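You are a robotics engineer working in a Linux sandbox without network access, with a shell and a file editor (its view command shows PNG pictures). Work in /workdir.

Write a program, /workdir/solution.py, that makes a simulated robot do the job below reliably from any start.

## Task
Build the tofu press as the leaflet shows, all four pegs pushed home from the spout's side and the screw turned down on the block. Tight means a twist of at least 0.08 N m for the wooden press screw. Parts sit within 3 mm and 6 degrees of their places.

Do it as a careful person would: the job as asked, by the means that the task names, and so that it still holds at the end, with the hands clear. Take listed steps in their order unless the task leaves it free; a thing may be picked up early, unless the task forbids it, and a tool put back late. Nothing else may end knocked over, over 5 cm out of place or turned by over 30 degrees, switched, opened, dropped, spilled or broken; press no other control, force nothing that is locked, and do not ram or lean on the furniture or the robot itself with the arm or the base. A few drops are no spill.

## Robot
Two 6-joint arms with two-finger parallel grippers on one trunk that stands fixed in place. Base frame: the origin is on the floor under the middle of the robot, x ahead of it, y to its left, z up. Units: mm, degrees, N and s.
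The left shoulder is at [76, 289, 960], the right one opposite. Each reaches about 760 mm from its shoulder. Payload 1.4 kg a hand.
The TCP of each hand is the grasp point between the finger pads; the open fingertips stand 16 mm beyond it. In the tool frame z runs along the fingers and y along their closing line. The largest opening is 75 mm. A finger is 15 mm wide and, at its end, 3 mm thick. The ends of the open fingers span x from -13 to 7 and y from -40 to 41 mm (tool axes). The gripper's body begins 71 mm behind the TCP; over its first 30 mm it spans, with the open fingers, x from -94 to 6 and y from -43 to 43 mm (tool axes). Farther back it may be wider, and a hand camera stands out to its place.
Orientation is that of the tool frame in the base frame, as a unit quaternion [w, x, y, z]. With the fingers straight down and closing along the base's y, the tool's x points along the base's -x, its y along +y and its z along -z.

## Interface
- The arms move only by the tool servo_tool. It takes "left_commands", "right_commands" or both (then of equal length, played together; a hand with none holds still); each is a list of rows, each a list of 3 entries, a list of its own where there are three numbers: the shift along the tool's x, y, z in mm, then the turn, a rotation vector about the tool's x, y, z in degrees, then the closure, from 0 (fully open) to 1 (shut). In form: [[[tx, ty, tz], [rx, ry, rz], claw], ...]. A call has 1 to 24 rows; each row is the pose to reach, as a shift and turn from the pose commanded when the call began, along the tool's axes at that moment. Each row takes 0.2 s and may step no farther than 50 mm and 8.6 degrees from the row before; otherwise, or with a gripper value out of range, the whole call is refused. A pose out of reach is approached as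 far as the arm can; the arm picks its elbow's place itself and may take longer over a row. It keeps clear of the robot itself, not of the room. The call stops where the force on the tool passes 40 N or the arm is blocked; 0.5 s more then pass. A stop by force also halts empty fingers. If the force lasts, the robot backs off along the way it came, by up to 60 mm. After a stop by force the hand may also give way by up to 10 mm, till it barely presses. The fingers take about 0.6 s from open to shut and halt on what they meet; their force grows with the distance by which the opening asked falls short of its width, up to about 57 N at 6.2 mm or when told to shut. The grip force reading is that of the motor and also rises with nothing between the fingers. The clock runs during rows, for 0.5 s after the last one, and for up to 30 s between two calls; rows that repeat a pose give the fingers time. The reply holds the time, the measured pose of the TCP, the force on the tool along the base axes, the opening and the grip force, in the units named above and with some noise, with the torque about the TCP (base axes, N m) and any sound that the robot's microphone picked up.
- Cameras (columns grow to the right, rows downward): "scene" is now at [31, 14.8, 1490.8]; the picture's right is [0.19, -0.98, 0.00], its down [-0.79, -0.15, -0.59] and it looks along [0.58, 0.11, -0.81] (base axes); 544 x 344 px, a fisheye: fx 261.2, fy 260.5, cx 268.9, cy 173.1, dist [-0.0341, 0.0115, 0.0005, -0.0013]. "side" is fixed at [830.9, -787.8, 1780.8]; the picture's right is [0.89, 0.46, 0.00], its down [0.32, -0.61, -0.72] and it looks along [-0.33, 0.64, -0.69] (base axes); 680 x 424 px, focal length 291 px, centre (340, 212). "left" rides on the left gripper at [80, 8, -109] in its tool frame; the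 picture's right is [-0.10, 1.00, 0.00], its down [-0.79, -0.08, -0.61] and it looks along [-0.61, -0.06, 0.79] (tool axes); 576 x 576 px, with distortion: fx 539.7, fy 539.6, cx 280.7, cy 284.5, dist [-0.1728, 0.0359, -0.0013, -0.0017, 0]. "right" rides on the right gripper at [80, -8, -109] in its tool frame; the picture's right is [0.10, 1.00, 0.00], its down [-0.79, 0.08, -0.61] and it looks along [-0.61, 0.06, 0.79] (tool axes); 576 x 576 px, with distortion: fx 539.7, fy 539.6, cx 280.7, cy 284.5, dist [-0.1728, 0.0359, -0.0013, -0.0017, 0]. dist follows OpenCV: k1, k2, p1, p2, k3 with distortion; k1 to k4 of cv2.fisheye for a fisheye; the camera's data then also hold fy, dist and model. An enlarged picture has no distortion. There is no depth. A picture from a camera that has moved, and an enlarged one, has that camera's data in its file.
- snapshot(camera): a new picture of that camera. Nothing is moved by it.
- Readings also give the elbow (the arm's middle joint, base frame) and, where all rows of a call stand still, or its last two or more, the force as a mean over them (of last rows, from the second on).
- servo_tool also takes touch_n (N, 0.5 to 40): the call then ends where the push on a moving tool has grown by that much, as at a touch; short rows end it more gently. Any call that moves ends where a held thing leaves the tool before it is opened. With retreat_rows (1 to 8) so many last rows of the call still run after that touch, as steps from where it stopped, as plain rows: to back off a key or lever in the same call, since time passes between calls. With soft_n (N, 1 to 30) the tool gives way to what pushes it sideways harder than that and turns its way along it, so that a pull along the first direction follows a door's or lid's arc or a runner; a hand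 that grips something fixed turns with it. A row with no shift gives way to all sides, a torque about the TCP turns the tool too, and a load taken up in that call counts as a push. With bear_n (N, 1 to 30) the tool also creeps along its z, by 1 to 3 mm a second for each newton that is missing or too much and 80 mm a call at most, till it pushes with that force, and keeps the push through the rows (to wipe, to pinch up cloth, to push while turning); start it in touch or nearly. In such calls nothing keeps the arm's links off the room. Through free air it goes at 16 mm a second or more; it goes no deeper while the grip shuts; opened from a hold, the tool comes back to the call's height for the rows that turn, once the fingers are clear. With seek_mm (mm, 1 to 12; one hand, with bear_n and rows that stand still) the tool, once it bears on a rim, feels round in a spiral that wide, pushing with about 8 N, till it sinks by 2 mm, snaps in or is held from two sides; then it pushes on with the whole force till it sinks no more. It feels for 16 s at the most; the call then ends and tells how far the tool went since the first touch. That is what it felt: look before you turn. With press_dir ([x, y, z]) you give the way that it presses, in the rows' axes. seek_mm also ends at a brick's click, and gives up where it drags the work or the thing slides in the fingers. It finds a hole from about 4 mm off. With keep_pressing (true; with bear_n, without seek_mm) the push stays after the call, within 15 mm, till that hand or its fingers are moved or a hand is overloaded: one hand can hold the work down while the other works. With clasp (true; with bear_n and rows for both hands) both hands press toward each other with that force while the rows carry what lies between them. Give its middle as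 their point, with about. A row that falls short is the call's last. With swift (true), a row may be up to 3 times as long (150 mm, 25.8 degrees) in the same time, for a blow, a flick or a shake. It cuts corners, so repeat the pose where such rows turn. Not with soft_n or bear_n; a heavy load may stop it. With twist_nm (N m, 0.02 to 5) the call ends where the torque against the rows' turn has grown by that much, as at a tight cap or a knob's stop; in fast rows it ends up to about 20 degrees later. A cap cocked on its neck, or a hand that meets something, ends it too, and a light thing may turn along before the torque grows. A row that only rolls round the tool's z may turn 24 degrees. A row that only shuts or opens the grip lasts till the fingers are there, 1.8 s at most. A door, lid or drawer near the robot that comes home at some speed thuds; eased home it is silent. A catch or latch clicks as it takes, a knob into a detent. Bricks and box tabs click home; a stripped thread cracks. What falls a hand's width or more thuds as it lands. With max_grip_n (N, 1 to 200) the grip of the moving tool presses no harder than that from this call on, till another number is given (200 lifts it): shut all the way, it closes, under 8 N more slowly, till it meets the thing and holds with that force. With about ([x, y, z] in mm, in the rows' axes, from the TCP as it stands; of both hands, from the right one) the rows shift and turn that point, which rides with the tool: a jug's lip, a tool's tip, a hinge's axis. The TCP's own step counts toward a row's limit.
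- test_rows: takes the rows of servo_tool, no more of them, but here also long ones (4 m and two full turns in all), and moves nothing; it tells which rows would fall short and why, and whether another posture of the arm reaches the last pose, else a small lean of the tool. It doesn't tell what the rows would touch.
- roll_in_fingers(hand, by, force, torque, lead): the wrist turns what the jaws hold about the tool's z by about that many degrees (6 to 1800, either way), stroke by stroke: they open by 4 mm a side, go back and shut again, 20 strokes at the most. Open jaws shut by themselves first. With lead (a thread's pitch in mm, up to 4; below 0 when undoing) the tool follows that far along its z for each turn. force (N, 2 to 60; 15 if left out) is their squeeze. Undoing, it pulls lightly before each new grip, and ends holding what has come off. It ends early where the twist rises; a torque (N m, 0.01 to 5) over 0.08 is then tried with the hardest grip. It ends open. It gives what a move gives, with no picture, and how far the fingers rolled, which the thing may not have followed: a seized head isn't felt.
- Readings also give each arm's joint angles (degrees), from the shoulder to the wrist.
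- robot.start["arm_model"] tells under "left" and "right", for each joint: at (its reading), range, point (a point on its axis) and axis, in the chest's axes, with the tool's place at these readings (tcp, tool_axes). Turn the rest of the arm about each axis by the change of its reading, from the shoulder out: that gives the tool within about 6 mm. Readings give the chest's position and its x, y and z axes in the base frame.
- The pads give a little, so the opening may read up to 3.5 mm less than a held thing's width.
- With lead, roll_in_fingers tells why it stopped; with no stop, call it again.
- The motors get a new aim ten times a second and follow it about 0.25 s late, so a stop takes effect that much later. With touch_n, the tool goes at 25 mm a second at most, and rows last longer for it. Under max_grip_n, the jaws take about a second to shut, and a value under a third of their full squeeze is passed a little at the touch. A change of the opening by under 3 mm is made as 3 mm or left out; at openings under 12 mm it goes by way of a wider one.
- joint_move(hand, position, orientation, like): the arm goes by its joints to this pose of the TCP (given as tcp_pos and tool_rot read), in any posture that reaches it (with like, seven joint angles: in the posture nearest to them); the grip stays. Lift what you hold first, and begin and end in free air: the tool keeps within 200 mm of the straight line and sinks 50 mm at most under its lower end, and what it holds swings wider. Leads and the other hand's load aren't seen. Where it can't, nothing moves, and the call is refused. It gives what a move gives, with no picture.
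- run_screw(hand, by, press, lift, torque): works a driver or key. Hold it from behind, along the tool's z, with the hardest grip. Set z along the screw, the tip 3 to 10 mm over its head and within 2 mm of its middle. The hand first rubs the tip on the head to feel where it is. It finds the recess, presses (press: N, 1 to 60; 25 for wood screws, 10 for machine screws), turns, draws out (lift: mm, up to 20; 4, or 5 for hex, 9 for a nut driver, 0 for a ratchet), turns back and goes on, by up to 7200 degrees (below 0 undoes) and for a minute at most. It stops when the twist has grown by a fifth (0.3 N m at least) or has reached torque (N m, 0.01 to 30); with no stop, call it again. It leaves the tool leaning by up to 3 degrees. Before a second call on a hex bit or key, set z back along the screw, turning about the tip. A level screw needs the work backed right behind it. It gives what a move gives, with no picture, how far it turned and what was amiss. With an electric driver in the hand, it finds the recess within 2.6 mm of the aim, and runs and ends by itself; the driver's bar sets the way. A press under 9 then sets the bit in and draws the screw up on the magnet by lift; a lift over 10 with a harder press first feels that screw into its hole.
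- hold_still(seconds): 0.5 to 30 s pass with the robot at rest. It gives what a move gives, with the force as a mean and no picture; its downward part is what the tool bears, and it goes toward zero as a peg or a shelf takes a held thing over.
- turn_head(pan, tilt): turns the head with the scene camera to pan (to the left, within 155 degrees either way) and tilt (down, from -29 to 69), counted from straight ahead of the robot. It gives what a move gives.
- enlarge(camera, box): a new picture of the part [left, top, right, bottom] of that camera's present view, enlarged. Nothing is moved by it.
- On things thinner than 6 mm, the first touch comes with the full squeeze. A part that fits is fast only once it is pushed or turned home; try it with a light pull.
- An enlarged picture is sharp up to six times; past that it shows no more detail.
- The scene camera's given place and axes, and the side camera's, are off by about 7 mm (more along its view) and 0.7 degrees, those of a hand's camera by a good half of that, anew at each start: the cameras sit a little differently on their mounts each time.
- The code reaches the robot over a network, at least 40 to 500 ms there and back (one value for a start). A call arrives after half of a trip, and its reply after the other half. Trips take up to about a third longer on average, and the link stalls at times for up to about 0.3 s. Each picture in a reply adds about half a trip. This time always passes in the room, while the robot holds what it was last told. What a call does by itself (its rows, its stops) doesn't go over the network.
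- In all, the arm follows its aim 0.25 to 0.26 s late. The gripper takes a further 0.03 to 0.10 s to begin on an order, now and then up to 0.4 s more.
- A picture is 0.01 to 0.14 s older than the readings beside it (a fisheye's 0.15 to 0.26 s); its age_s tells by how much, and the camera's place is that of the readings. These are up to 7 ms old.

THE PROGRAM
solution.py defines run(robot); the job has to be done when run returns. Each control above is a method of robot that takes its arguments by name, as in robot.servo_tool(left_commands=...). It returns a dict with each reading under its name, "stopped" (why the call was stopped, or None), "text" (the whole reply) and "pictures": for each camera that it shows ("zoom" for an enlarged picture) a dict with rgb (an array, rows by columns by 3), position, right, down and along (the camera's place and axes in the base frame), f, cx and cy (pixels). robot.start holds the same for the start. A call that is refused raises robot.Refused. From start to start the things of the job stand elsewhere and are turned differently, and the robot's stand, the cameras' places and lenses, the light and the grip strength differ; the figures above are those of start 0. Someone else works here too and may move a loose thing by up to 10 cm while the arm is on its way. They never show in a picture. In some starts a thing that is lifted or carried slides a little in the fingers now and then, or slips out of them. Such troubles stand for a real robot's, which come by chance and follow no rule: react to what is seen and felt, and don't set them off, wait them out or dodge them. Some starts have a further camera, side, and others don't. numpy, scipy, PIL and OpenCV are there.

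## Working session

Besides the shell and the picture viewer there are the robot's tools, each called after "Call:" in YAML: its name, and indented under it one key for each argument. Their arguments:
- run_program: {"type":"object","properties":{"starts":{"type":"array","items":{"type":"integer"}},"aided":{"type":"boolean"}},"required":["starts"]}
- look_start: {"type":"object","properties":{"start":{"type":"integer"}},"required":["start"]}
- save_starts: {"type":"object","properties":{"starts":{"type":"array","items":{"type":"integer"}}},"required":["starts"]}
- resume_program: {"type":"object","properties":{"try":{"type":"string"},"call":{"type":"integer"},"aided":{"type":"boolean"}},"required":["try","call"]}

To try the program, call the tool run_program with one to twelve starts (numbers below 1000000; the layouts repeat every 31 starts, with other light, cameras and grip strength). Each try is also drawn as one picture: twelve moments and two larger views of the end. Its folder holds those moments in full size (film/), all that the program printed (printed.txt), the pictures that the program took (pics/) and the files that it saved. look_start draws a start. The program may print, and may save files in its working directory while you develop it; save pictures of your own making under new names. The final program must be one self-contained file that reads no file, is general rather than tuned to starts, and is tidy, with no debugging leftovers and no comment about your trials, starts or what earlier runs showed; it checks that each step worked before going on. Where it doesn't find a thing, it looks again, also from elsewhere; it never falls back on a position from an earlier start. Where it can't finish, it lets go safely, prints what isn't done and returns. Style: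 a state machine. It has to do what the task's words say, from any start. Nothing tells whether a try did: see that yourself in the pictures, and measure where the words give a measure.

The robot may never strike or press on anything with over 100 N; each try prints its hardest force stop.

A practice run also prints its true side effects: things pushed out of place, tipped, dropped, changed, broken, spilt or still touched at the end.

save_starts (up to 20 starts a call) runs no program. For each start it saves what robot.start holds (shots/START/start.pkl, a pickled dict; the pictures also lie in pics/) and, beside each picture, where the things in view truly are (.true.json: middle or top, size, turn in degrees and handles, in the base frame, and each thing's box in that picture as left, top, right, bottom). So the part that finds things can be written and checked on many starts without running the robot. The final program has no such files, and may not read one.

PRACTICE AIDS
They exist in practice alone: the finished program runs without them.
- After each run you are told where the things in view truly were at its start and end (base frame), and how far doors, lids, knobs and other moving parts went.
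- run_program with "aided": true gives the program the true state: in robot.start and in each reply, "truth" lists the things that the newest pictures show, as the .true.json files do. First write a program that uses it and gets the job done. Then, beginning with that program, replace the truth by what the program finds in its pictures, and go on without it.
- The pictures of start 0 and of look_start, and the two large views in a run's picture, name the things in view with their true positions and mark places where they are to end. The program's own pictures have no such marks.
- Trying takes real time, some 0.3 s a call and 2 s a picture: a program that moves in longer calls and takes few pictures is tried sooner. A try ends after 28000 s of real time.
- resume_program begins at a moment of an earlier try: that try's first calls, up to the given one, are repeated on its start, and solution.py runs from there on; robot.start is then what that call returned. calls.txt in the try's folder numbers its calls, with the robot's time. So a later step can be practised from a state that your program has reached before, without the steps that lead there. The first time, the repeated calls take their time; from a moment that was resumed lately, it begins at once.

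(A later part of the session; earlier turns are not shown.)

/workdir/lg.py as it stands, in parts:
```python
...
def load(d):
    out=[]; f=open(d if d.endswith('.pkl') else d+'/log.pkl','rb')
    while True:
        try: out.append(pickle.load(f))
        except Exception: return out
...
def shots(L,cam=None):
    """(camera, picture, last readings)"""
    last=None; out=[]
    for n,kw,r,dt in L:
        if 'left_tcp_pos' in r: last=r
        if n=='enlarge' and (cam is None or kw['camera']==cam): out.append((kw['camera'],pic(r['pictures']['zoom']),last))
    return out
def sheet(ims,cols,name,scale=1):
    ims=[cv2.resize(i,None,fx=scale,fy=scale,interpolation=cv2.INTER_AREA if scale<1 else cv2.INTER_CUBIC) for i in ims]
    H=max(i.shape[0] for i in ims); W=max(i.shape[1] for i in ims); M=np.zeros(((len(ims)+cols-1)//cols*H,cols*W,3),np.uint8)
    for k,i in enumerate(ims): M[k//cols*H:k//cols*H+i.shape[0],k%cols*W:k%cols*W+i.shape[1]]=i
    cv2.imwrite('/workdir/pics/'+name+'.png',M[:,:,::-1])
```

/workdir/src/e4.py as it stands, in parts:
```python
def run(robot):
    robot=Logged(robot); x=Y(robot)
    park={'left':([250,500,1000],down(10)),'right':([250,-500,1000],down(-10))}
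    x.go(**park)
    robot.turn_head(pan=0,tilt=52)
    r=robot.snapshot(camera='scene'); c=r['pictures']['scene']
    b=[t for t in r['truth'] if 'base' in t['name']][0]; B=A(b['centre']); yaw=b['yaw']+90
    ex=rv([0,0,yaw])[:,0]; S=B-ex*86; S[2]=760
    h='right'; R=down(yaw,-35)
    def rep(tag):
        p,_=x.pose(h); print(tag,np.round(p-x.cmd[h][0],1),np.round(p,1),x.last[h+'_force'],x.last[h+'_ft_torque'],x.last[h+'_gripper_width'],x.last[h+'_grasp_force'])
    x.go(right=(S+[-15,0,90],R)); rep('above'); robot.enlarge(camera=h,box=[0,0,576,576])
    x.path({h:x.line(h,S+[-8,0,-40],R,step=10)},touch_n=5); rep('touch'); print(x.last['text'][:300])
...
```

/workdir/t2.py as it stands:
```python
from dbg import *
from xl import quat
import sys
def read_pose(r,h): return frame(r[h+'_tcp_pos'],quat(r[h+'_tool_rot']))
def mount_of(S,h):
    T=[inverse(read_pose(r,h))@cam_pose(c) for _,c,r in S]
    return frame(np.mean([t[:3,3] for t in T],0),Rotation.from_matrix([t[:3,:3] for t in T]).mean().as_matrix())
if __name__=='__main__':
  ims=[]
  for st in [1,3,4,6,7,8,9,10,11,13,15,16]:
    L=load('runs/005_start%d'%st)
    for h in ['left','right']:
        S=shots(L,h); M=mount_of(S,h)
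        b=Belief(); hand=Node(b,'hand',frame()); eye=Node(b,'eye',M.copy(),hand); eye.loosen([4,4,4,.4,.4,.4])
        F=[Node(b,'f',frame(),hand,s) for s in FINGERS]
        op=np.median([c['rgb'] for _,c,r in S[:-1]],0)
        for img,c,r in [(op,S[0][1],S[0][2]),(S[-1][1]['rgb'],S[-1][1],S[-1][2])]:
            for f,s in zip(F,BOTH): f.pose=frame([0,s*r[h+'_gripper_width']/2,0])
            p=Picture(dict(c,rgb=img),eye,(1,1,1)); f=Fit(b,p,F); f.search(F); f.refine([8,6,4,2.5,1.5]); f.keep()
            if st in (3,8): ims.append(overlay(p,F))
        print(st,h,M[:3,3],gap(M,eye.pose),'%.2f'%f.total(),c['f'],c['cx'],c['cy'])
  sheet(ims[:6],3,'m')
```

```bash
cd /workdir && cat src/20_parts.py src/30_belief.py
```

```text
# ---------------------------------------------------------------- the kit
# Each part's frame has z up as it sits in the finished press, x away from the spout
# and y along the base. A peg's x runs from its head to its tip.

BOTH = (-1, 1)
GROOVE_X, SLOT_Y, SOCKET_Y = 46.0, 71.0, 125.0

BASE = Shape(
    "honey",
    add=[box(85, 155, (0, 26)), box((-108, -85), 13, (6, 19))]
    + [box(20.7, (s * 100.3, s * 149.7), (26, 59)) for s in BOTH],
    cut=[box((s * 39.3, s * 52.7), 95.7, (18, 26)) for s in BOTH]
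    + [box(10.7, (s * 107.3, s * 142.7), (18, 59)) for s in BOTH] + [box((-108, 30), 6, (12, 26))],
    rims=[(0, vec(-20.7, s * SOCKET_Y, 43), 4.6, -1) for s in BOTH])
LONG_BOARD = Shape(
    "pale", add=[box(6, 95, (0, 68))], cut=[box(6, (s * 64.3, s * 77.7), (37, 68)) for s in BOTH],
    rims=[(0, vec(6 * s, y, z), 1.7, s) for s in BOTH for y in (-45, -15, 15, 45) for z in (26.3, 46.3)])
END_BOARD = Shape(
    "pale", add=[box(70, 6, (0, 60))], cut=[box((s * 39.3, s * 52.7), 6, (0, 30)) for s in BOTH],
    rims=[(1, vec(x, 6 * s, z), 1.7, s) for s in BOTH for x in (-20, 0, 20) for z in (18.2, 38.2)])
GRATE = Shape("brown", add=[box(39, 64, (0, 16))], cut=[box((s * 7, s * 27), 50, (0, 16)) for s in BOTH])
LID = Shape("pale", add=[box(39, 64, (0, 12)), box(10, 45, (12, 50))],
            rods=[(2, vec(0, 0, 50), 6, 5, 5), (2, vec(0, 0, 56), 3, 5, 3.5)])
BLOCK = Shape("red", rods=[(2, vec(0, 0, 0), 26, 22.6, 22.6)])
UPRIGHT = Shape("brown", add=[box(10, 17, (0, 109)), box(10, 11, (109, 158))],
                rims=[(0, vec(10 * s, 0, z), 4.7, s) for s in BOTH for z in (25, 136)])
BEAM = Shape("brown", add=[box(21, 150, (0, 22))], cut=[box(10.7, (s * 113.3, s * 136.7), (0, 22)) for s in BOTH],
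             rims=[(2, vec(0, 0, 11 + 11 * s), 9.4, s) for s in BOTH])
PEG = Shape("red", rods=[(0, vec(0.5, 0, 0), 19.5, 8.6, 8.6), (0, vec(20, 0, 0), 44, 4.1, 4.1),
                         (0, vec(64, 0, 0), 6, 4.1, 2.7)])
SCREW = Shape("red", add=[box(8.5, 28.5, (44, 64))], rounding=2.0,
              rods=[(2, vec(0, 0, 0), 4, 6, 8), (2, vec(0, 0, 4), 40, 8, 8)])

TRAY = ([box(165, 132.5, (0, 7))] + [box((s * 160.5, s * 165), 132.5, (7, 10)) for s in BOTH]
        + [box(165, (s * 128, s * 132.5), (7, 10)) for s in BOTH])
RACKS = [(x, 42 + s * 25) for x in (-30, 25) for s in BOTH] + [(x, s * 47.5 - 3) for x in (80, 135) for s in BOTH]
LEFT_TRAY = Shape(
    "green", add=TRAY + [box((-125, -89), (-105.5, -69.5), (7, 27)), box((-98, -88), (-45, 117), (7, 11.1))]
    + [box((x + s * 7, x + s * 15), (y - 10, y + 10), (7, 21)) for x, y in RACKS for s in BOTH],
    rims=[(2, vec(-107, -87.4, 27), 9.8, 1)])
RIGHT_TRAY = Shape("green", add=TRAY)


class Finger(Shape):
    """A wedge whose pad is the plane y = 0 and which thickens toward one side."""
    PROFILE = np.array([(-52, -92, 24.0), (-42, -69, 20.3), (-31, -49, 15.8), (-10, -27, 7.5), (3, -16, 5.2), (16, -5, 2.6)])
    OUTLINE = np.array([(6.95, 22.87, -48.05), (6.9, 15.34, -29.98), (6.78, 7.61, -11.28), (6.52, 4.52, 6.94),
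                        (6.84, 2.6, 16.09), (6.19, 0.03, 15.93), (-4.15, 0.01, 15.92), (-16.35, 0.05, 2.72),
                        (-26.76, 0.72, -8.88), (-43.4, 1.86, -27.2)])

    def __init__(self, side):
        z, back, thick = self.PROFILE.T
        levels = np.linspace(z[0], z[-1], 13)
        add = [box((np.interp(a, z, back), 7), (0, side * np.interp(a, z, thick)), (a, b))
               for a, b in zip(levels, levels[1:])]
        super().__init__("finger", add + [box((-94, 9), (0, side * 25), (-71, z[0]))])
        line, rows = self.OUTLINE * (1, side, 1), []
        for a, b in zip(line, line[1:]):
            share = np.arange(0.75, length(b - a), self.STEP)[:, None] / length(b - a)
            outward = unit(np.cross(b - a, a - vec(80, 0, -109))) * side
            rows.append(self._rows(a + share * (b - a), unit(b - a), outward, outward, 1))
        self.edges = np.vstack(rows)

    def outline(self, eye):
        return self.edges.copy()


FINGERS = [Finger(side) for side in BOTH]
PALM = Shape("finger", add=[box((-94, 11), 60, (-110, -60))])


# ---------------------------------------------------------------- what is known, and how well

class Node:
    """A frame with six uncertain numbers: a shift (mm) and a turn (degrees) in its parent's axes."""

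    def __init__(self, belief, name, pose, parent=None, shape=None):
        self.belief, self.name, self.pose, self.parent, self.shape = belief, name, pose, parent, shape
        self.slot = belief.add(self)

    def world(self):
        return self.pose if self.parent is None else self.parent.world() @ self.pose

    def chain(self):
        return [self] + ([] if self.parent is None else self.parent.chain())

    def twist(self, origin):
        """Motion about an origin (mm, radians, world axes) for each of the node's six numbers."""
        axes = EYE if self.parent is None else self.parent.world()[:3, :3]
        spin = np.radians(1) * axes
        return np.block([[axes, skew(self.world()[:3, 3] - origin) @ spin], [0 * EYE, spin]])

    def nudge(self, step):
        self.pose = shifted(turned(self.pose, step[3:]), step[:3])

    @property
    def state(self):
        return self.pose

    @state.setter
    def state(self, pose):
        self.pose = pose

    def fade(self, share, doubt):
        """Forget part of what is known of a frame that strays about its parent by this much."""
        cov = self.belief.cov
        self.pose = between(np.eye(4), self.pose, share)
        cov[self.slot] *= share
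        cov[:, self.slot] *= share
        self.loosen(np.sqrt(1 - share ** 2) * doubt)

    def put(self, pose, doubt, parent=None):
        """Start anew from a world pose, with these standard deviations."""
        self.parent = parent
        self.pose = pose if parent is None else inverse(parent.world()) @ pose
        self.belief.cov[self.slot], self.belief.cov[:, self.slot] = 0, 0
        self.loosen(doubt)

    def loosen(self, doubt):
        self.belief.cov[self.slot, self.slot] += np.square(doubt)


class Belief:
    """One Kalman filter over the poses of the arms, the cameras and the parts."""

    def __init__(self):
        self.nodes, self.cov = [], np.zeros((0, 0))

    def add(self, node):
        self.nodes.append(node)
        self.cov = np.pad(self.cov, (0, 6))
        slot = np.arange(len(self.cov) - 6, len(self.cov))
        self.cov[slot, slot] = 1e-6
        return slot

    def save(self):
        return [node.state for node in self.nodes], self.cov.copy()

    def restore(self, saved):
        for node, state in zip(self.nodes, saved[0]):
            node.state = state
        self.cov = saved[1].copy()

    def nudge(self, step):
        for node in self.nodes:
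            if step[node.slot].any():
                node.nudge(step[node.slot])

    def relative(self, node, other, origin):
        """How a node moves against another, about an origin, for each number of the state."""
        rows = np.zeros((6, len(self.cov)))
        for sign, end in ((1, node), (-1, other)):
            for link in ([] if end is None else end.chain()):
                rows[:, link.slot] += sign * link.twist(origin)
        return rows

    def doubt(self, node, other, point):
        """Standard deviations (mm along the world's axes) of a point of one node against another."""
        rows = self.relative(node, other, point)[:3]
        return np.sqrt(np.diag(rows @ self.cov @ rows.T))

    def gain(self, information):
        """Covariance after measurements with this information matrix."""
        cov = np.linalg.solve(np.eye(len(self.cov)) + self.cov @ information, self.cov)
        return (cov + cov.T) / 2


# ---------------------------------------------------------------- pictures

def camera_pose(data):
    axes = np.c_[data["right"], data["down"], data["along"]]
    return frame(data["position"], Rotation.from_matrix(axes).as_matrix())


def sample(image, x, y):
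    shape = x.shape
    x, y = (a.astype(np.float32).reshape(shape[0], -1) for a in (x, y))
    values = cv2.remap(image, x, y, cv2.INTER_LINEAR, borderMode=cv2.BORDER_REPLICATE)
    return values.reshape(shape + image.shape[2:])


class Picture:
    """An undistorted picture, with maps of its wooden colour and of its edges."""
    COARSE = 3

    def __init__(self, data, eye, white):
        self.eye, self.f, self.centre = eye, data["f"], vec(data["cx"], data["cy"]) - 0.5
        self.rgb = cv2.GaussianBlur(data["rgb"].astype(np.float32) / np.float32(white), (0, 0), 0.8)
        self.size = vec(*self.rgb.shape[1::-1])
        red, green, blue = cv2.split(cv2.GaussianBlur(self.rgb, (0, 0), 1.0))
        self.warmth = (red - 0.5 * green - 0.5 * blue) / (red + green + blue + 20)
        self.wood = np.clip((self.warmth - 0.015) / 0.04, 0, 1)
        self.noise = float(np.median(np.linalg.norm(self.rgb[2::6, ::6] - self.rgb[:-2:6, ::6], axis=2)))
        self.maps = None

    def project(self, points):
        eye = self.eye.world()
        local = (points - eye[:3, 3]) @ eye[:3, :3]
        depth = np.maximum(local[..., 2:], 1.0)
        return self.centre + self.f * local[..., :2] / depth, depth[..., 0]

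    def holds(self, pixels, margin=4):
        return ((pixels > margin) & (pixels < self.size - 1 - margin)).all(-1)

    def oriented(self):
        """Shrunk maps: edge strength for eight directions, then the wooden colour."""
        if self.maps is None:
            scale = 1 / self.COARSE
            small = cv2.resize(self.rgb, None, fx=scale, fy=scale, interpolation=cv2.INTER_AREA)
            gx, gy = cv2.Sobel(small, -1, 1, 0, scale=0.25), cv2.Sobel(small, -1, 0, 1, scale=0.25)
            xx, xy, yy = (gx * gx).sum(2), (gx * gy).sum(2), (gy * gy).sum(2)
            norm = xx + yy + (0.16 * small.mean(2)) ** 2 + (2 * self.noise) ** 2 + 4
            maps = []
            for angle in np.arange(8) * np.pi / 4:
                aligned = np.maximum(np.float32(np.cos(angle)) * (xx - yy) + np.float32(2 * np.sin(angle)) * xy, 0)
                strength = (aligned / norm) ** 2
                maps.append(cv2.GaussianBlur(strength, (0, 0), 0.7) - 0.7 * cv2.blur(strength, (11, 11)))
            maps.append(cv2.resize(self.wood, small.shape[1::-1], interpolation=cv2.INTER_AREA))
            self.maps = np.array(maps, np.float32)
        return self.maps

    def edges_near(self, marks, reach):
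        """Offsets along each mark's normal at which the picture has edges, and how likely each is the mark's."""
        steps = np.arange(-reach - 2, reach + 3.0)
        x, y = (marks.pixel[:, k, None] + marks.normal[:, k, None] * steps for k in (0, 1))
        dx, dy = -2 * marks.normal[:, 1:], 2 * marks.normal[:, :1]
        profile = (sample(self.rgb, x, y) + sample(self.rgb, x + dx, y + dy) + sample(self.rgb, x - dx, y - dy)) / 3
        rise = profile[:, 2:] - profile[:, :-2]
        slope = np.sqrt(np.einsum("ijk,ijk->ij", rise, rise))
        before, here, after = slope[:, :-2], slope[:, 1:-1], slope[:, 2:]
        peak = (here > before) & (here >= after)
        offsets = steps[2:-2] + 0.5 * (before - after) / np.minimum(before - 2 * here + after, -1e-3) * peak
        weight = peak * here ** 2 / (here ** 2 + (0.06 * profile[:, 2:-2, 1]) ** 2 + (1.8 * self.noise) ** 2 + 1)
        wood = sample(self.wood, x, y)
        match = np.where(marks.wooden[:, None], wood, 1 - wood)
        weight *= 0.1 + 0.9 * match[:, :-4]
        weight *= np.where(marks.outline[:, None], 1, 0.1 + 0.9 * match[:, 4:])
        weight *= self.holds(np.stack([x[:, 2:-2], y[:, 2:-2]], -1), 2)
        best = np.argsort(-weight, axis=1)[:, :4]
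        return np.take_along_axis(offsets, best, 1), np.take_along_axis(weight, best, 1)


class Marks:
    """Points on the model's edges that a picture should show."""
    SPACING = 7.0

    def __init__(self, picture, bodies, covers, margin=4):
        self.picture, self.bodies = picture, bodies
        self.origin = picture.eye.world()[:3, 3]
        poses = {body: body.world() for body in list(bodies) + list(covers)}
        poses = {body: T for body, T in poses.items() if self._in_view(carry(T, body.shape.corners), margin)}
        blocks = [np.zeros((0, 12))]
        for index, body in enumerate(bodies):
            if body in poses:
                blocks.append(self._of_body(index, body, poses[body], margin))
        rows = np.vstack(blocks)
        lifted = rows[:, 0:3] + 0.25 * rows[:, 6:9]
        for body, T in poses.items():
            back = inverse(T)
            hidden = body.shape.hides(carry(back, self.origin), carry(back, lifted))
            if body.shape.tint == "finger" and body in bodies:
                hidden &= rows[:, 11] != bodies.index(body)
            rows, lifted = rows[~hidden], lifted[~hidden]
        self.point, self.outline, self.wooden = rows[:, 0:3], rows[:, 9] > 0, rows[:, 10] > 0
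        self.owner = rows[:, 11].astype(int)
        self.pixel, self.depth = picture.project(self.point)
        along = unit(picture.project(self.point + 0.1 * rows[:, 3:6])[0] - self.pixel)
        self.normal = np.c_[-along[:, 1], along[:, 0]]
        outward = picture.project(self.point + 0.1 * rows[:, 6:9])[0] - self.pixel
        self.normal *= np.where((outward * self.normal).sum(1) < 0, -1, 1)[:, None]

    def _in_view(self, corners, margin):
        pixels, depth = self.picture.project(corners)
        return depth.max() > 20 and (pixels.max(0) > margin).all() and (pixels.min(0) < self.picture.size - margin).all()

    def _of_body(self, index, body, T, margin):
        rows = body.shape.outline(carry(inverse(T), self.origin))
        points, tangents = carry(T, rows[:, 0:3]), rows[:, 3:6] @ T[:3, :3].T
        pixels, depth = self.picture.project(points)
        pitch = np.linalg.norm(self.picture.project(points + Shape.STEP * tangents)[0] - pixels, axis=1)
        stride = np.maximum(np.round(self.SPACING / np.maximum(pitch, 0.1)), 1)
        keep = (rows[:, 13] % stride == stride // 2) & (depth > 30) & self.picture.holds(pixels, margin)
        outward = (rows[:, 6:9] + rows[:, 9:12]) @ T[:3, :3].T
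        wooden = body.shape.tint not in ("green", "finger")
        return np.c_[points, tangents, outward, rows[:, 12], np.tile([wooden, index], (len(rows), 1))][keep]

    def response(self, belief, direction, chosen=slice(None)):
        """Pixels that each mark moves along a direction for each number of the state."""
        picture, point, owner = self.picture, self.point[chosen], self.owner[chosen]
        slant = (direction * (self.pixel[chosen] - picture.centre)).sum(1) / picture.f
        gradient = np.c_[direction, -slant] @ picture.eye.world()[:3, :3].T * (picture.f / self.depth[chosen, None])
        local = np.c_[gradient, np.cross(point - self.origin, gradient)]
        rows = np.zeros((len(point), len(belief.cov)))
        for index in np.unique(owner):
            own = owner == index
            rows[own] = local[own] @ belief.relative(self.bodies[index], picture.eye, self.origin)
        return rows


class Fit:
    """Fits the belief to the edges in one picture."""
    PIXEL = 2.5

    def __init__(self, belief, picture, bodies, covers=()):
        self.belief, self.picture, self.bodies, self.covers = belief, picture, list(bodies), covers
        self.moved = np.zeros(len(belief.cov))
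        self.after = belief.cov
        self.score, self.count = {}, {}

    def _solve(self, rows, weight, residual):
        """The further step of the state that weighs these residuals against what was known before."""
        used = np.flatnonzero(np.abs(rows).sum(0) > 1e-9)
        rows, cov = rows[:, used], self.belief.cov
        information = rows.T @ (rows * weight[:, None])
        mixing = np.linalg.inv(np.eye(len(used)) + information @ cov[np.ix_(used, used)])
        spread = cov[:, used] @ mixing
        self.after = cov - spread @ information @ cov[used]
        return spread @ (rows.T @ (weight * residual) + information @ self.moved[used]) - self.moved

    def _apply(self, step):
        self.belief.nudge(step)
        self.moved += step

    def search(self, group, least=7.0):
        """Slide and roll a group's marks over the picture, as far as they are in doubt, to where they fit best."""
        marks = Marks(self.picture, self.bodies, self.covers, margin=-10)
        chosen = np.flatnonzero(np.isin(marks.owner, [self.bodies.index(body) for body in group]))
        if len(chosen) < 12:
            return
        chosen = chosen[::len(chosen) // 260 + 1]
        pixel, normal = marks.pixel[chosen], marks.normal[chosen]
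        arm = pixel - pixel.mean(0)
        radius = np.sqrt((arm ** 2).sum(1).mean())
        swirl = np.c_[-arm[:, 1], arm[:, 0]] / radius
        across, down = (marks.response(self.belief, np.tile(e, (len(chosen), 1)), chosen) for e in np.eye(2))
        modes = np.array([across.mean(0), down.mean(0), (swirl[:, 0] @ across + swirl[:, 1] @ down) / len(chosen)])
        cov = modes @ self.after @ modes.T + np.diag([least ** 2, least ** 2, 1.0])
        cell, maps = self.picture.COARSE, self.picture.oriented()
        span = np.minimum(np.ceil(2.8 * np.sqrt(np.diag(cov)[:2]) / cell), 40).astype(int)
        pad = span.max() + 30
        maps = np.pad(maps, ((0, 0), (pad, pad), (pad, pad)))
        maps[8, :pad], maps[8, -pad:], maps[8, :, :pad], maps[8, :, -pad:] = 0.6, 0.6, 0.6, 0.6
        windows = np.lib.stride_tricks.sliding_window_view(maps, (2 * span[1] + 1, 2 * span[0] + 1), (1, 2))
        shifts = np.stack(np.meshgrid(*[np.arange(-s, s + 1.0) * cell for s in span]), -1)
        layer = np.round(np.arctan2(normal[:, 1], normal[:, 0]) * 8 / np.pi).astype(int) % 8
        sign = np.where(marks.wooden[chosen], 1, -1).astype(np.float32)
        turns = min(int(2.5 * np.sqrt(cov[2, 2]) / 4), 7)
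        best = (-np.inf, None)
        for roll in np.arange(-turns, turns + 1) * 4.0:
            spot = pixel + roll * swirl
            on, inside = ((np.round((p + 0.5) / cell - 0.5).astype(int) + pad - span) for p in (spot, spot - 4 * normal))
            score = windows[layer, on[:, 1], on[:, 0]].mean(0)
            score += 0.3 * np.tensordot(sign, windows[8, inside[:, 1], inside[:, 0]], 1) / len(sign)
            offset = np.dstack([shifts, np.full(score.shape, roll)])
            score -= 0.006 * np.einsum("ijk,kl,ijl->ij", offset, np.linalg.inv(cov), offset)
            if score.max() > best[0]:
                best = (score.max(), offset.reshape(-1, 3)[score.argmax()])
        self._hold(modes, best[1])

    def _hold(self, modes, offset):
        cov = self.after
        gain = cov @ modes.T @ np.linalg.inv(modes @ cov @ modes.T + np.diag([1.0, 1.0, 4.0]))
        self._apply(gain @ offset)
        self.after = cov - gain @ modes @ cov

    def refine(self, widths):
        """Pull the marks onto the edges near them, with ever narrower windows (pixels)."""
        for width in widths:
            marks = Marks(self.picture, self.bodies, self.covers)
            if len(marks.point) < 6:
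                self.after, self.score, self.count = self.belief.cov, {}, {}
                return
            offsets, likely = self.picture.edges_near(marks, int(2.5 * width + 1))
            rows = marks.response(self.belief, marks.normal)
            step = np.zeros(len(self.moved))
            for narrow in (1.0, 0.8, 0.65):
                share = likely * np.exp(-0.5 * ((offsets - (rows @ step)[:, None]) / (width * narrow)) ** 2)
                total = share.sum(1)
                residual = (share * offsets).sum(1) / (total + 1e-9)
                step = self._solve(rows, total / (total + 0.15) / self.PIXEL ** 2, residual)
            self._apply(step)
        near = (likely * np.exp(-0.5 * ((offsets - (rows @ step)[:, None]) / 1.3) ** 2)).max(1)
        for index, body in enumerate(self.bodies):
            self.count[body] = int((marks.owner == index).sum())
            self.score[body] = float(near[marks.owner == index].mean()) if self.count[body] else 0.0

    def total(self):
        count = sum(self.count.values())
        return sum(self.score[body] * self.count[body] for body in self.count) / max(count, 1)

    def keep(self):
        self.belief.cov = (self.after + self.after.T) / 2

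    def undo(self):
        self._apply(-self.moved)
        self.after = self.belief.cov
```

```bash
cd /workdir && cat src/40_arm.py src/e5.py src/x_log.py dbg.py lg.py build.sh
```

```text
# ---------------------------------------------------------------- the arms

def about(axis, degrees):
    """Rotation matrices about one of the axes, for any array of angles."""
    angle = np.radians(degrees)
    R = np.zeros(np.shape(angle) + (3, 3))
    a, b = (axis + 1) % 3, (axis + 2) % 3
    R[..., axis, axis] = 1
    R[..., a, a] = R[..., b, b] = np.cos(angle)
    R[..., b, a], R[..., a, b] = np.sin(angle), -np.sin(angle)
    return R


def frames(p, R):
    T = np.zeros(np.broadcast_shapes(np.shape(p)[:-1], np.shape(R)[:-2]) + (4, 4))
    T[..., :3, :3], T[..., :3, 3], T[..., 3, 3] = R, p, 1
    return T


class Linkage:
    """Kinematics of one arm, from its first joint; all methods but the Jacobian take arrays of postures or poses."""
    LIMITS = np.array([[-148, 173], [-88, 118], [13.76, 175], [-88, 88], [2, 178], [-118, 118]])
    LINKS, SHOULDER, KINK, TCP = vec(264, 252.24, 74), 20.0, 13.76, vec(44, 0, 166.3)

    def __init__(self, side):
        self.side = side

    def points(self, q):
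        """Shoulder, elbow, and both wrist joints."""
        slopes = np.radians(np.cumsum(q[..., 1:4], -1) - vec(0, self.KINK, 0))
        out, up = (np.cumsum(np.insert(self.LINKS * f(slopes), 0, 0, -1), -1) for f in (np.sin, np.cos))
        out, bearing = out + self.SHOULDER, np.radians(self.side * q[..., :1])
        return np.stack([out * np.cos(bearing), out * np.sin(bearing), up], -1)

    def forward(self, q):
        R = (about(2, self.side * q[..., 0]) @ about(1, q[..., 1:4].sum(-1))
             @ about(0, self.side * (q[..., 4] - 90)) @ about(2, self.side * q[..., 5]))
        return frames(self.points(q)[..., 3, :] + R @ self.TCP, R)

    def solve(self, T):
        """Joint angles for tool poses, and the room (degrees, or mm of reach) that they leave."""
        wrist = T[..., :3, 3] - T[..., :3, :3] @ self.TCP
        bearing = np.degrees(np.arctan2(wrist[..., 1], wrist[..., 0]))
        R = about(2, -bearing) @ T[..., :3, :3]
        roll = -np.degrees(np.arcsin(np.clip(R[..., 1, 2], -1, 1)))
        pitch = (np.degrees(np.arctan2(R[..., 0, 2], R[..., 2, 2])) + 30) % 360 - 30
        R = about(0, -roll) @ about(1, -pitch) @ R
        spin = np.degrees(np.arctan2(R[..., 1, 0], R[..., 0, 0]))
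        upper, fore, last = self.LINKS
        out = np.hypot(wrist[..., 0], wrist[..., 1]) - self.SHOULDER - last * np.sin(np.radians(pitch))
        up = wrist[..., 2] - last * np.cos(np.radians(pitch))
        span = np.hypot(out, up)
        bend = np.arccos(np.clip((span ** 2 - upper ** 2 - fore ** 2) / (2 * upper * fore), -1, 1))
        lift = np.degrees(np.arctan2(out, up) - np.arctan2(fore * np.sin(bend), upper + fore * np.cos(bend)))
        elbow = np.degrees(bend) + self.KINK
        q = np.stack([self.side * bearing, lift, elbow, pitch - lift - elbow, 90 + self.side * roll, self.side * spin], -1)
        return q, np.minimum(upper + fore - span, self.room(q) + 99 * (span > upper + fore))

    def room(self, q):
        return np.minimum(q - self.LIMITS[:, 0], self.LIMITS[:, 1] - q).min(-1)

    def jacobian(self, q, origin):
        """Motion (mm, radians) about an origin for a degree of each joint."""
        plane = about(2, self.side * q[0])
        roll = plane @ about(1, q[1:4].sum())[:, 0]
        axes = np.radians([self.side * EZ, plane[:, 1], plane[:, 1], plane[:, 1], self.side * roll,
                           self.side * self.forward(q)[:3, 2]])
        pivots = np.vstack([0 * EZ, self.points(q)[[0, 1, 2, 3, 3]]])
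        return np.vstack([np.cross(axes, origin - pivots).T, axes.T])


class Joints(Node):
    """The tool's frame on an arm; its six uncertain numbers are what the joints' readings are off by."""

    def __init__(self, belief, linkage, stand):
        super().__init__(belief, "joints", np.eye(4), stand)
        self.linkage, self.q, self.offset = linkage, np.zeros(6), np.zeros(6)

    def twist(self, origin):
        stand = self.parent.world()
        return np.kron(np.eye(2), stand[:3, :3]) @ self.linkage.jacobian(self.q + self.offset, carry(inverse(stand), origin))

    def nudge(self, step):
        self.state = self.offset + step

    @property
    def state(self):
        return self.offset

    @state.setter
    def state(self, offset):
        self.offset, self.pose = offset, self.linkage.forward(self.q + offset)


class Arm:
    """An arm with its hand and camera. Poses are true ones; postures are in terms of the readings."""
    FRICTION = vec(0.42, 0.8, 0.62, 0.38, 0.42, 0.4)
    PLAY = vec(0.14, 0, 0, 0, 0.03, 0.04)
    STIFFNESS = vec(1.4, 1.4, 1.4, 0.175, 0.175, 0.175)
    OFFSETS = vec(0.15, 0.7, 0.35, 2.5, 1.4, 2.5)
    WOBBLE = vec(0.6, 0.7, 0.5, 0.08, 0.08, 0.08)

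    def __init__(self, world, name, side):
        start, belief = world.robot.start, world.belief
        self.world, self.name, self.side = world, name, side
        self.linkage, self.root = Linkage(side), vec(*start["chest position"]) + vec(60, -300 * side, 0)
        self.stand = Node(belief, "stand", frame(self.root, turn((0, -0.6, 0))))
        self.joints = Joints(belief, self.linkage, self.stand)
        self.hand = Node(belief, name, np.eye(4), self.joints)
        self.mount = inverse(self._tool(start)) @ camera_pose(start["pictures"][name])
        self.eye = Node(belief, name, self.mount.copy(), self.hand)
        self.fingers = [Node(belief, "finger", np.eye(4), self.hand, shape) for shape in FINGERS]
        self.palm = Node(belief, "palm", np.eye(4), self.hand, PALM)
        self.stand.loosen([9, 4, 3, 0.35, 0.4, 0.45])
        self.joints.loosen(self.OFFSETS)
        self.hand.loosen(self.WOBBLE)
        self.eye.loosen([4, 2.5, 4.5, 0.3, 0.3, 0.3])
        self.play, self.bias, self.raw, self.claw, self.held = np.zeros(6), np.zeros(6), None, 0.0, None
        self.read(start)
        self.aim = self.raw

    def _tool(self, reply):
        w, x, y, z = reply[self.name + "_tool_rot"]
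        return frame(reply[self.name + "_tcp_pos"], Rotation.from_quat([x, y, z, w]).as_matrix())

    @property
    def q(self):
        return self.joints.q

    @property
    def pose(self):
        return self.hand.world()

    def read(self, reply):
        self.width = reply[self.name + "_gripper_width"]
        for finger, side in zip(self.fingers, BOTH):
            finger.pose = frame((0, side * self.width / 2, 0))
        self.note(self._tool(reply))

    def note(self, tool):
        """Take in a reading of the tool's pose; a move makes the true pose a little less certain."""
        raw = self.linkage.solve(shifted(tool, -self.root))[0]
        step = raw - (raw if self.raw is None else self.raw)
        self.raw, self.play = raw, np.clip(self.play - step, -self.PLAY, self.PLAY)
        self.joints.q = raw + self.play
        self.joints.nudge(0)
        travel = np.abs(step).max()
        self.hand.fade(np.exp(-0.25 * min(travel, 1.0) - travel / 15), self.WOBBLE)
        self.joints.loosen(0.015 * np.sqrt(np.abs(step)))

    def solve(self, T):
        """Postures for true tool poses, and the room that they leave."""
        q, room = self.linkage.solve(inverse(self.stand.pose) @ T @ inverse(self.hand.pose))
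        q = q - self.joints.offset
        return q, np.minimum(room, self.linkage.room(q))

    def forward(self, q):
        return self.stand.pose @ self.linkage.forward(q + self.joints.offset) @ self.hand.pose

    def orders(self, path, force=None, lead=1.0):
        """Joint aims for a path: ahead of it by the joints' friction, and by what makes the tool push."""
        aims, way, last = [], np.zeros(6), self.q
        for k, q in enumerate(path):
            way = np.where(np.abs(q - last) > 0.025, np.sign(q - last), way)
            last = np.where(np.abs(q - last) > 0.025, q, last)
            aims.append(q + self.bias + lead * self.FRICTION * way + self.give(q, None if force is None else force[k]))
        return np.clip(aims, self.linkage.LIMITS[:, 0] + vec(1, 1, 6, 1, 1, 1), self.linkage.LIMITS[:, 1] - 1), way

    def give(self, q, force):
        if force is None:
            return 0
        rows = self.linkage.jacobian(q, self.linkage.forward(q)[:3, 3])[:3]
        return np.degrees(force @ rows) / 1000 / self.STIFFNESS

    def rows(self, aims):
        poses = inverse(self.linkage.forward(self.aim)) @ self.linkage.forward(np.asarray(aims))
        return [[T[:3, 3].tolist(), turn_of(T).tolist(), self.claw] for T in poses]

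    def spaced(self, start, path, shift, rot):
        """The path with points put in, so that no step is longer than this."""
        out = []
        for q in path:
            moved, spun = gap(*self.linkage.forward(np.array([start, q])))
            count = int(max(length(moved) / shift, length(spun) / rot, np.abs(q - start).max() / (1.5 * rot)) + 1)
            out += [start + (q - start) * (k + 1) / count for k in range(count)]
            start = q
        return out

    def send(self, aims, **options):
        """Play joint aims; tells whether they all ran."""
        aims = self.spaced(self.aim, aims, 46, 8)
        while aims:
            chunk, aims = aims[:24], aims[24:]
            reply = self.world.servo(**{self.name + "_commands": self.rows(chunk)}, **options)
            if reply["stopped"] or "out of reach" in reply["text"]:
                self.aim = self.raw
                return False
            self.aim = chunk[-1]
        return True
class W:
    def __init__(s,robot):
        s.robot=robot; s.belief=Belief(); s.arms=[Arm(s,'left',-1),Arm(s,'right',1)]
    def servo(s,**kw):
        r=s.robot.servo_tool(**kw)
        for a in s.arms: a.read(r)
        return r
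def run(robot):
    w=W(robot); rng=np.random.default_rng(int(robot.start['left_tcp_pos'][0]*10)); log=[]
    D=np.diag([-1.,1,-1])
    for a in w.arms:
        a.send([a.solve(frame((250,-500*a.side,1000),D))[0]])
    for a in w.arms:
        for k in range(8):
            while True:
                T=frame((rng.uniform(380,520),-a.side*rng.uniform(0,300),rng.uniform(880,920)),turn((0,0,rng.uniform(-30,30)))@turn((rng.uniform(-20,20),-rng.uniform(0,55),0))@D)
                q,room=a.solve(T)
                if room>12: break
            a.send(a.orders(a.spaced(a.q,[q],35,7))[0])
            mode=k%4
            for tgt in range(2):
              if tgt: T=shifted(T,[0,0,-8]); q=a.solve(T)[0]
              for it in range(4):
                q0=a.q.copy(); n=[1,3,3,3][mode]
                path=[q0+(q-q0)*(i+1)/n for i in range(n)]
                aims,way=a.orders(path); aims=list(aims)
                if mode==2: aims+=[q+a.bias+0.3*a.FRICTION*way]
                if mode==3: aims=[q+a.bias+a.FRICTION*np.sign(q-q0)*f for f in (1.4,-1.3,1.2,-1.0,0.8,-0.5,0)]; way=0*way
                a.send(aims); q1=a.q.copy(); e1=gap(T,a.pose)
                if it==3: w.servo(**{a.name+'_commands':a.rows([a.aim]*3)})
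                log.append(dict(arm=a.name,k=k,mode=mode,tgt=tgt,it=it,q0=q0,q=q,q1=q1,q2=a.q.copy(),aims=np.array(aims),way=way,bias=a.bias.copy(),err=e1,err2=gap(T,a.pose)))
                a.bias=a.bias+0.5*np.clip(q-q1,-.5,.5)
        a.send([a.solve(frame((250,-500*a.side,1000),D))[0]])
    import pickle; pickle.dump(log,open('fine.pkl','wb'))
class Logged:
    def __init__(s,robot):
        s._r=robot; s.Refused=robot.Refused; s.start=robot.start; s._f=open('log.pkl','wb'); s._put('start',{},robot.start,0)
    def _put(s,name,kw,r,dt):
        d={k:v for k,v in r.items() if k!='pictures'}
        d['pictures']={k:dict({a:b for a,b in c.items() if a!='rgb'},jpg=cv2.imencode('.jpg',c['rgb'],[cv2.IMWRITE_JPEG_QUALITY,97,cv2.IMWRITE_JPEG_SAMPLING_FACTOR,cv2.IMWRITE_JPEG_SAMPLING_FACTOR_444])[1]) for k,c in r.get('pictures',{}).items()}
        pickle.dump((name,kw,d,dt),s._f); s._f.flush()
    def note(s,name,**kw): pickle.dump((name,kw,{},0),s._f); s._f.flush()
    def __getattr__(s,name):
        def call(**kw):
            t=time.time(); r=getattr(s._r,name)(**kw); s._put(name,kw,r,time.time()-t); return r
        return call
from prog import *
from lg import *
np.set_printoptions(precision=2,suppress=True,linewidth=170)
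def cam_pose(c):
    U,_,V=np.linalg.svd(np.c_[c['right'],c['down'],c['along']]); return frame(c['position'],U@V)
def overlay(picture,bodies,covers=(),img=None,text='',scale=1):
    im=np.clip(picture.rgb,0,255) if img is None else img
    im=(255*(np.clip(im/np.percentile(im,99),0,1))**0.8).astype(np.uint8)
    if scale!=1: im=cv2.resize(im,None,fx=scale,fy=scale,interpolation=cv2.INTER_CUBIC)
    m=Marks(picture,list(bodies),covers)
    if len(m.point):
        o,w=picture.edges_near(m,4); q=(w*np.exp(-0.5*(o/1.3)**2)).max(1)
        for p,k in zip(m.pixel,q):
            p=(p+.5)*scale-.5
            cv2.circle(im,(int(p[0]*16),int(p[1]*16)),int(14*scale**.5),(0,255,0) if k>.35 else (255,0,255),-1,cv2.LINE_AA,4)
    cv2.putText(im,text,(3,14),0,.5,(255,255,0),1)
    return im
def truth_pose(t):
    n=t['name']; c=np.array(t['centre']); y=t['yaw']; Z=lambda a: turn([0,0,a])
    if 'base' in n: s,R=BASE,Z(y+90)
    elif 'long' in n: s,R=LONG_BOARD,Z(y+90)
    elif 'short' in n: s,R=END_BOARD,Z(y)
    elif 'grate' in n: s,R=GRATE,Z(y+90)
    elif 'lid' in n: s,R=LID,Z(y+90)
    elif 'block' in n: s,R=BLOCK,Z(0)
    elif 'upright' in n: s,R=UPRIGHT,Z(y-90)@turn([0,90,0])
    elif 'beam' in n: s,R=BEAM,Z(y+90)
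    elif 'peg' in n: s,R=PEG,Z(y+90)
    else: s,R=SCREW,(Z(y-90)@turn([0,90,0]) if t['tilt']>45 else Z(y+90))
    return s,frame(c-R@((s.lo+s.hi)/2),R)
def from_truth(b,truth,doubt=(.5,.5,.05,.02,.02,.4)):
    out=[]
    for t in truth:
        s,T=truth_pose(t); n=Node(b,t['name'],T,shape=s); n.loosen(doubt); out.append(n)
    return out
import pickle,cv2,numpy as np
def load(d):
    out=[]; f=open(d if d.endswith('.pkl') else d+'/log.pkl','rb')
    while True:
        try: out.append(pickle.load(f))
        except Exception: return out
def pic(c):
    c=dict(c); c['rgb']=cv2.imdecode(c['jpg'],1); return c
def shots(L,cam=None):
    """(camera, picture, last readings)"""
    last=None; out=[]
    for n,kw,r,dt in L:
        if 'left_tcp_pos' in r: last=r
        if n=='enlarge' and (cam is None or kw['camera']==cam): out.append((kw['camera'],pic(r['pictures']['zoom']),last))
    return out
def sheet(ims,cols,name,scale=1):
    ims=[cv2.resize(i,None,fx=scale,fy=scale,interpolation=cv2.INTER_AREA if scale<1 else cv2.INTER_CUBIC) for i in ims]
    H=max(i.shape[0] for i in ims); W=max(i.shape[1] for i in ims); M=np.zeros(((len(ims)+cols-1)//cols*H,cols*W,3),np.uint8)
    for k,i in enumerate(ims): M[k//cols*H:k//cols*H+i.shape[0],k%cols*W:k%cols*W+i.shape[1]]=i
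    cv2.imwrite('/workdir/pics/'+name+'.png',M[:,:,::-1])
#!/bin/bash
cd /workdir; cat src/[0-9]*.py > prog.py
```

View /workdir/start0/pics/000_scene.png

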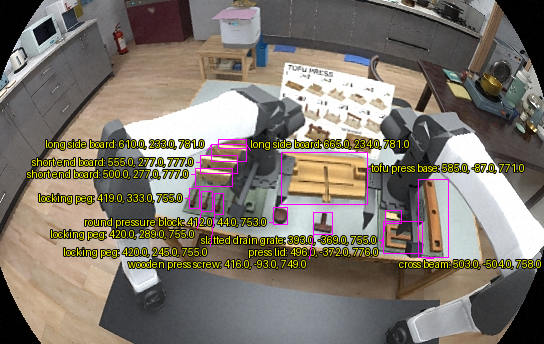

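```bash
cd /workdir && ls pics runs/005_start1 runs/007_start3 && cat runs/007_start3/calls.txt | head -20 && cat t4.py && python3 -c "
import json,glob
for s in range(20):
    f=glob.glob(f'shots/{s}/pics/*scene.true.json')[0]
    d=json.load(open(f))
    if s==0: print(d)
"
```

```text
pics:
m.png
m2.png
m3.png
ov.png

runs/005_start1:
calls.txt
film
film.png
fit.pkl
log.pkl
pics
printed.txt
solution.py

runs/007_start3:
calls.txt
film
film.png
pics
printed.txt
solution.py
1 2.3 s servo_tool
2 5.1 s servo_tool
3 8.7 s servo_tool
4 9.7 s servo_tool
5 10.7 s servo_tool
6 11.7 s servo_tool
7 12.6 s servo_tool
8 14.0 s servo_tool
9 15.0 s servo_tool
10 15.9 s servo_tool
11 16.9 s servo_tool
12 17.9 s servo_tool
13 19.3 s servo_tool
14 21.0 s servo_tool
15 22.4 s servo_tool
16 23.8 s servo_tool
17 25.1 s servo_tool
18 26.6 s servo_tool
19 28.0 s servo_tool
20 29.4 s servo_tool
from t2 import *
MT=pickle.load(open('mounts.pkl','rb'))
def nominal(S,h):
    M=mount_of(S,h); M[:3,3]=[80,8 if h=='left' else -8,-109.5]; return M
def white_of(c):
    a=c['rgb'].reshape(-1,3)[::7].astype(float); s=(a.max(1)-a.min(1))/(a.max(1)+1); k=(s<.2)&(a.mean(1)>60)
    return np.ones(3)
def fit_start(st,show=None):
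    L=load('runs/005_start%d'%st); b=Belief()
    truth=[r['truth'] for n,kw,r,dt in L if n=='snapshot'][0]
    bodies=from_truth(b,truth); H=shots(L,'scene')
    head=Node(b,'head',cam_pose(H[0][1])); head.loosen([7,7,7,.7,.7,.7]); out=[]; ims=[]
    for _,c,r in H[:4]:
        p=Picture(c,head,(1,1,1)); F=Fit(b,p,bodies); F.search(bodies); F.refine([6,4,2.5,1.5]); F.keep()
        out.append(dict(cam='scene',pic=c,eye=head,score=F.total(),r=r))
    for h in ['left','right']:
        S=shots(L,h); M=nominal(S,h); m=MT[st,h]; M=shifted(turned(M,m[3:]),m[:3])
        hand=Node(b,h,frame()); eye=Node(b,'eye',M,hand); fing=[Node(b,'f',frame(),hand,s) for s in FINGERS]+[Node(b,'palm',frame(),hand,PALM)]
        for _,c,r in S:
            T=cam_pose(c)@inverse(nominal(S,h)); best=None
            for f,s in zip(fing,BOTH): f.pose=frame([0,s*r[h+'_gripper_width']/2,0])
            p=Picture(c,eye,(1,1,1)); sv=b.save(); prior=[T]
            if out[-1]['cam']==h and out[-1]['score']>.4: prior.append(T@inverse(out[-1]['read'])@out[-1]['hand'])
            for T0 in prior[::-1]:
                b.restore(sv); hand.put(T0,[7,7,7,2.5,2.5,2.5])
                F=Fit(b,p,bodies,fing); F.search(bodies); F.refine([12,9,6,4,2.5,1.5]); F.keep()
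                if best is None or F.total()>best[0]: best=(F.total(),b.save())
                if best[0]>.5: break
            b.restore(best[1])
            if best[0]<.35: Tn=hand.pose.copy(); b.restore(sv); hand.pose=Tn
            out.append(dict(cam=h,pic=c,eye=eye.world(),read=T,hand=hand.pose.copy(),score=best[0],r=r,cov=b.cov[np.ix_(hand.slot,hand.slot)],fing=[f.world() for f in fing]))
            if show==h: ims.append(overlay(p,bodies+fing[:2],fing[2:],text='%.2f'%best[0]))
    for o in out[:4]: o['eye']=head.pose.copy()
    if show: sheet(ims[:7]+ims[-3:-1],3,'m')
    return dict(views=out,things=[(n.name,n.pose) for n in bodies],truth=truth)
if __name__=='__main__':
  for st in map(int,sys.argv[1:]):
    R=fit_start(st,'left' if len(sys.argv)==2 else None); 
    for o in R['views']: o['pic']={k:v for k,v in o['pic'].items() if k!='rgb'}
    pickle.dump(R,open('runs/005_start%d/fit.pkl'%st,'wb'))
    print(st,' '.join('%.2f'%o['score'] for o in R['views']))
    if len(sys.argv)==2:
      for o in R['views'][4:]: print(o['cam'][0],'%.2f'%o['score'],*gap(o['read'],o['hand']),np.sqrt(np.diag(o['cov'])),o['r'][o['cam']+'_joint angles'])
{'time_s': 0.0, 'things': [{'name': 'tofu press base', 'centre': [585.0, -87.0, 771.0], 'size': [310.0, 193.0, 62.0], 'yaw': -84.0, 'tilt': 0, 'foot_top_z': [740.0, 802.0], 'box': [281, 152, 367, 204]}, {'name': 'long side board', 'centre': [665.0, 234.0, 781.0], 'size': [190.0, 12.0, 68.0], 'yaw': -89.0, 'tilt': 0, 'foot_top_z': [747.0, 815.0], 'box': [218, 139, 246, 148]}, {'name': 'long side board', 'centre': [610.0, 233.0, 781.0], 'size': [190.0, 12.0, 68.0], 'yaw': -89.0, 'tilt': 0, 'foot_top_z': [747.0, 815.0], 'box': [211, 144, 246, 161]}, {'name': 'short end board', 'centre': [555.0, 277.0, 777.0], 'size': [140.0, 12.0,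 60.0], 'yaw': -89.0, 'tilt': 0, 'foot_top_z': [747.0, 807.0], 'box': [200, 155, 237, 173]}, {'name': 'short end board', 'centre': [500.0, 277.0, 777.0], 'size': [140.0, 12.0, 60.0], 'yaw': -89.0, 'tilt': 0, 'foot_top_z': [747.0, 807.0], 'box': [195, 168, 232, 186]}, {'name': 'slatted drain grate', 'centre': [393.0, -369.0, 755.0], 'size': [128.0, 78.0, 16.0], 'yaw': -92.0, 'tilt': 0, 'foot_top_z': [747.0, 763.0], 'box': [383, 221, 422, 253]}, {'name': 'press lid', 'centre': [496.0, -372.0, 776.0], 'size': [128.0, 78.0, 59.0], 'yaw': -92.0, 'tilt': 0, 'foot_top_z': [747.0, 806.0], 'box': [385, 210, 401, 223]}, {'name': 'round pressure block', 'centre': [412.0, 44.0, 753.0], 'size': [46.0, 46.0, 26.0], 'yaw': 95.0, 'tilt': 0, 'foot_top_z': [740.0, 766.0], 'box': [273, 207, 287, 224]}, {'name': 'press upright', 'centre': [641.0, -378.0, 757.0], 'size': [34.0, 20.0, 158.0], 'yaw': -2.0, 'tilt': 90, 'foot_top_z': [747.0, 767.0]}, {'name': 'press upright', 'centre': [579.0, -376.0, 757.0], 'size': [34.0, 20.0, 158.0], 'yaw': -2.0, 'tilt': 90, 'foot_top_z': [747.0, 767.0]}, {'name': 'cross beam', 'centre': [503.0, -504.0, 758.0], 'size': [300.0, 42.0, 22.0], 'yaw': -2.0, 'tilt': 0, 'foot_top_z': [747.0, 769.0], 'box': [418, 179, 448, 257]}, {'name': 'locking peg', 'centre': [419.0, 333.0, 755.0], 'size': [17.0, 17.0, 70.0], 'yaw': -89.0, 'tilt': 90, 'foot_top_z': [747.0, 764.0], 'box': [189, 188, 199, 208]}, {'name': 'locking peg', 'centre': [420.0, 289.0, 755.0], 'size': [17.0, 17.0, 70.0], 'yaw': -89.0, 'tilt': 90, 'foot_top_z': [747.0, 764.0], 'box': [201, 191, 212, 211]}, {'name': 'locking peg', 'centre': [420.0, 245.0, 755.0], 'size': [17.0, 17.0, 70.0], 'yaw': -89.0, 'tilt': 90, 'foot_top_z': [747.0, 764.0], 'box': [214, 193, 223, 214]}, {'name': 'locking peg', 'centre':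 [421.0, 201.0, 755.0], 'size': [17.0, 17.0, 70.0], 'yaw': -89.0, 'tilt': 90, 'foot_top_z': [747.0, 764.0]}, {'name': 'wooden press screw', 'centre': [416.0, -93.0, 749.0], 'size': [58.0, 18.0, 64.0], 'yaw': -92.0, 'tilt': 90, 'foot_top_z': [740.0, 758.0], 'box': [313, 212, 332, 234]}]}
```

```bash
cd /workdir && cat > v3.py <<'E'
from lg import *
ims=[]
for st in [1,3,4,6,7,8,9,10,11,13,15,16]:
    L=load('runs/005_start%d'%st); H=shots(L,'scene'); im=H[0][1]['rgb'].copy(); cv2.putText(im,str(st),(3,14),0,.5,(255,255,0),1); ims.append(im)
    if st==1: print([ (h[1]['rgb'].shape,h[1]['f']) for h in H], [(n,kw) for n,kw,r,dt in L if n in('enlarge','turn_head')][:6])
sheet(ims,3,'m')
E
python3 v3.py; ls runs/004_start0 runs/003_start0 runs/002_start0/pics
```

```text
[((544, 544, 3), 332.9), ((544, 544, 3), 1064.4), ((544, 544, 3), 923.2), ((544, 544, 3), 849.6), ((544, 544, 3), 1116.8), ((544, 544, 3), 1145.6), ((544, 544, 3), 1090.5), ((544, 544, 3), 1138.3)] [('turn_head', {'pan': 0, 'tilt': 52}), ('enlarge', {'camera': 'scene', 'box': [100, 90, 440, 260]}), ('enlarge', {'camera': 'scene', 'box': [218, 143, 342, 267]}), ('enlarge', {'camera': 'scene', 'box': [119, 137, 243, 261]}), ('enlarge', {'camera': 'scene', 'box': [314, 141, 438, 265]}), ('enlarge', {'camera': 'left', 'box': [0, 0, 576, 576]})]
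runs/002_start0/pics:
000_left.json
000_left.png
000_right.json
000_right.png
000_scene.json
000_scene.png
000_side.json
000_side.png
001_zoom.json
001_zoom.png
002_zoom.json
002_zoom.png
003_zoom.json
003_zoom.png
004_zoom.json
004_zoom.png
005_zoom.json
005_zoom.png
006_zoom.json
006_zoom.png

runs/003_start0:
calls.txt
film
film.png
pics
printed.txt
solution.py

runs/004_start0:
a0.pkl
a0.png
a1.pkl
a1.png
a2.pkl
a2.png
a3.pkl
a3.png
b0.pkl
b0.png
b1.pkl
b1.png
b2.pkl
b2.png
b3.pkl
b3.png
b4.pkl
b4.png
calls.txt
film
film.png
h00.pkl
h00.png
h01.pkl
h01.png
h02.pkl
h02.png
h03.pkl
h03.png
h04.pkl
h04.png
h05.pkl
h05.png
h06.pkl
h06.png
h07.pkl
h07.png
h08.pkl
h08.png
h09.pkl
h09.png
h10.pkl
h10.png
h11.pkl
h11.png
l00.pkl
l00.png
l01.pkl
l01.png
l02.pkl
l02.png
l03.pkl
l03.png
pics
printed.txt
solution.py
```

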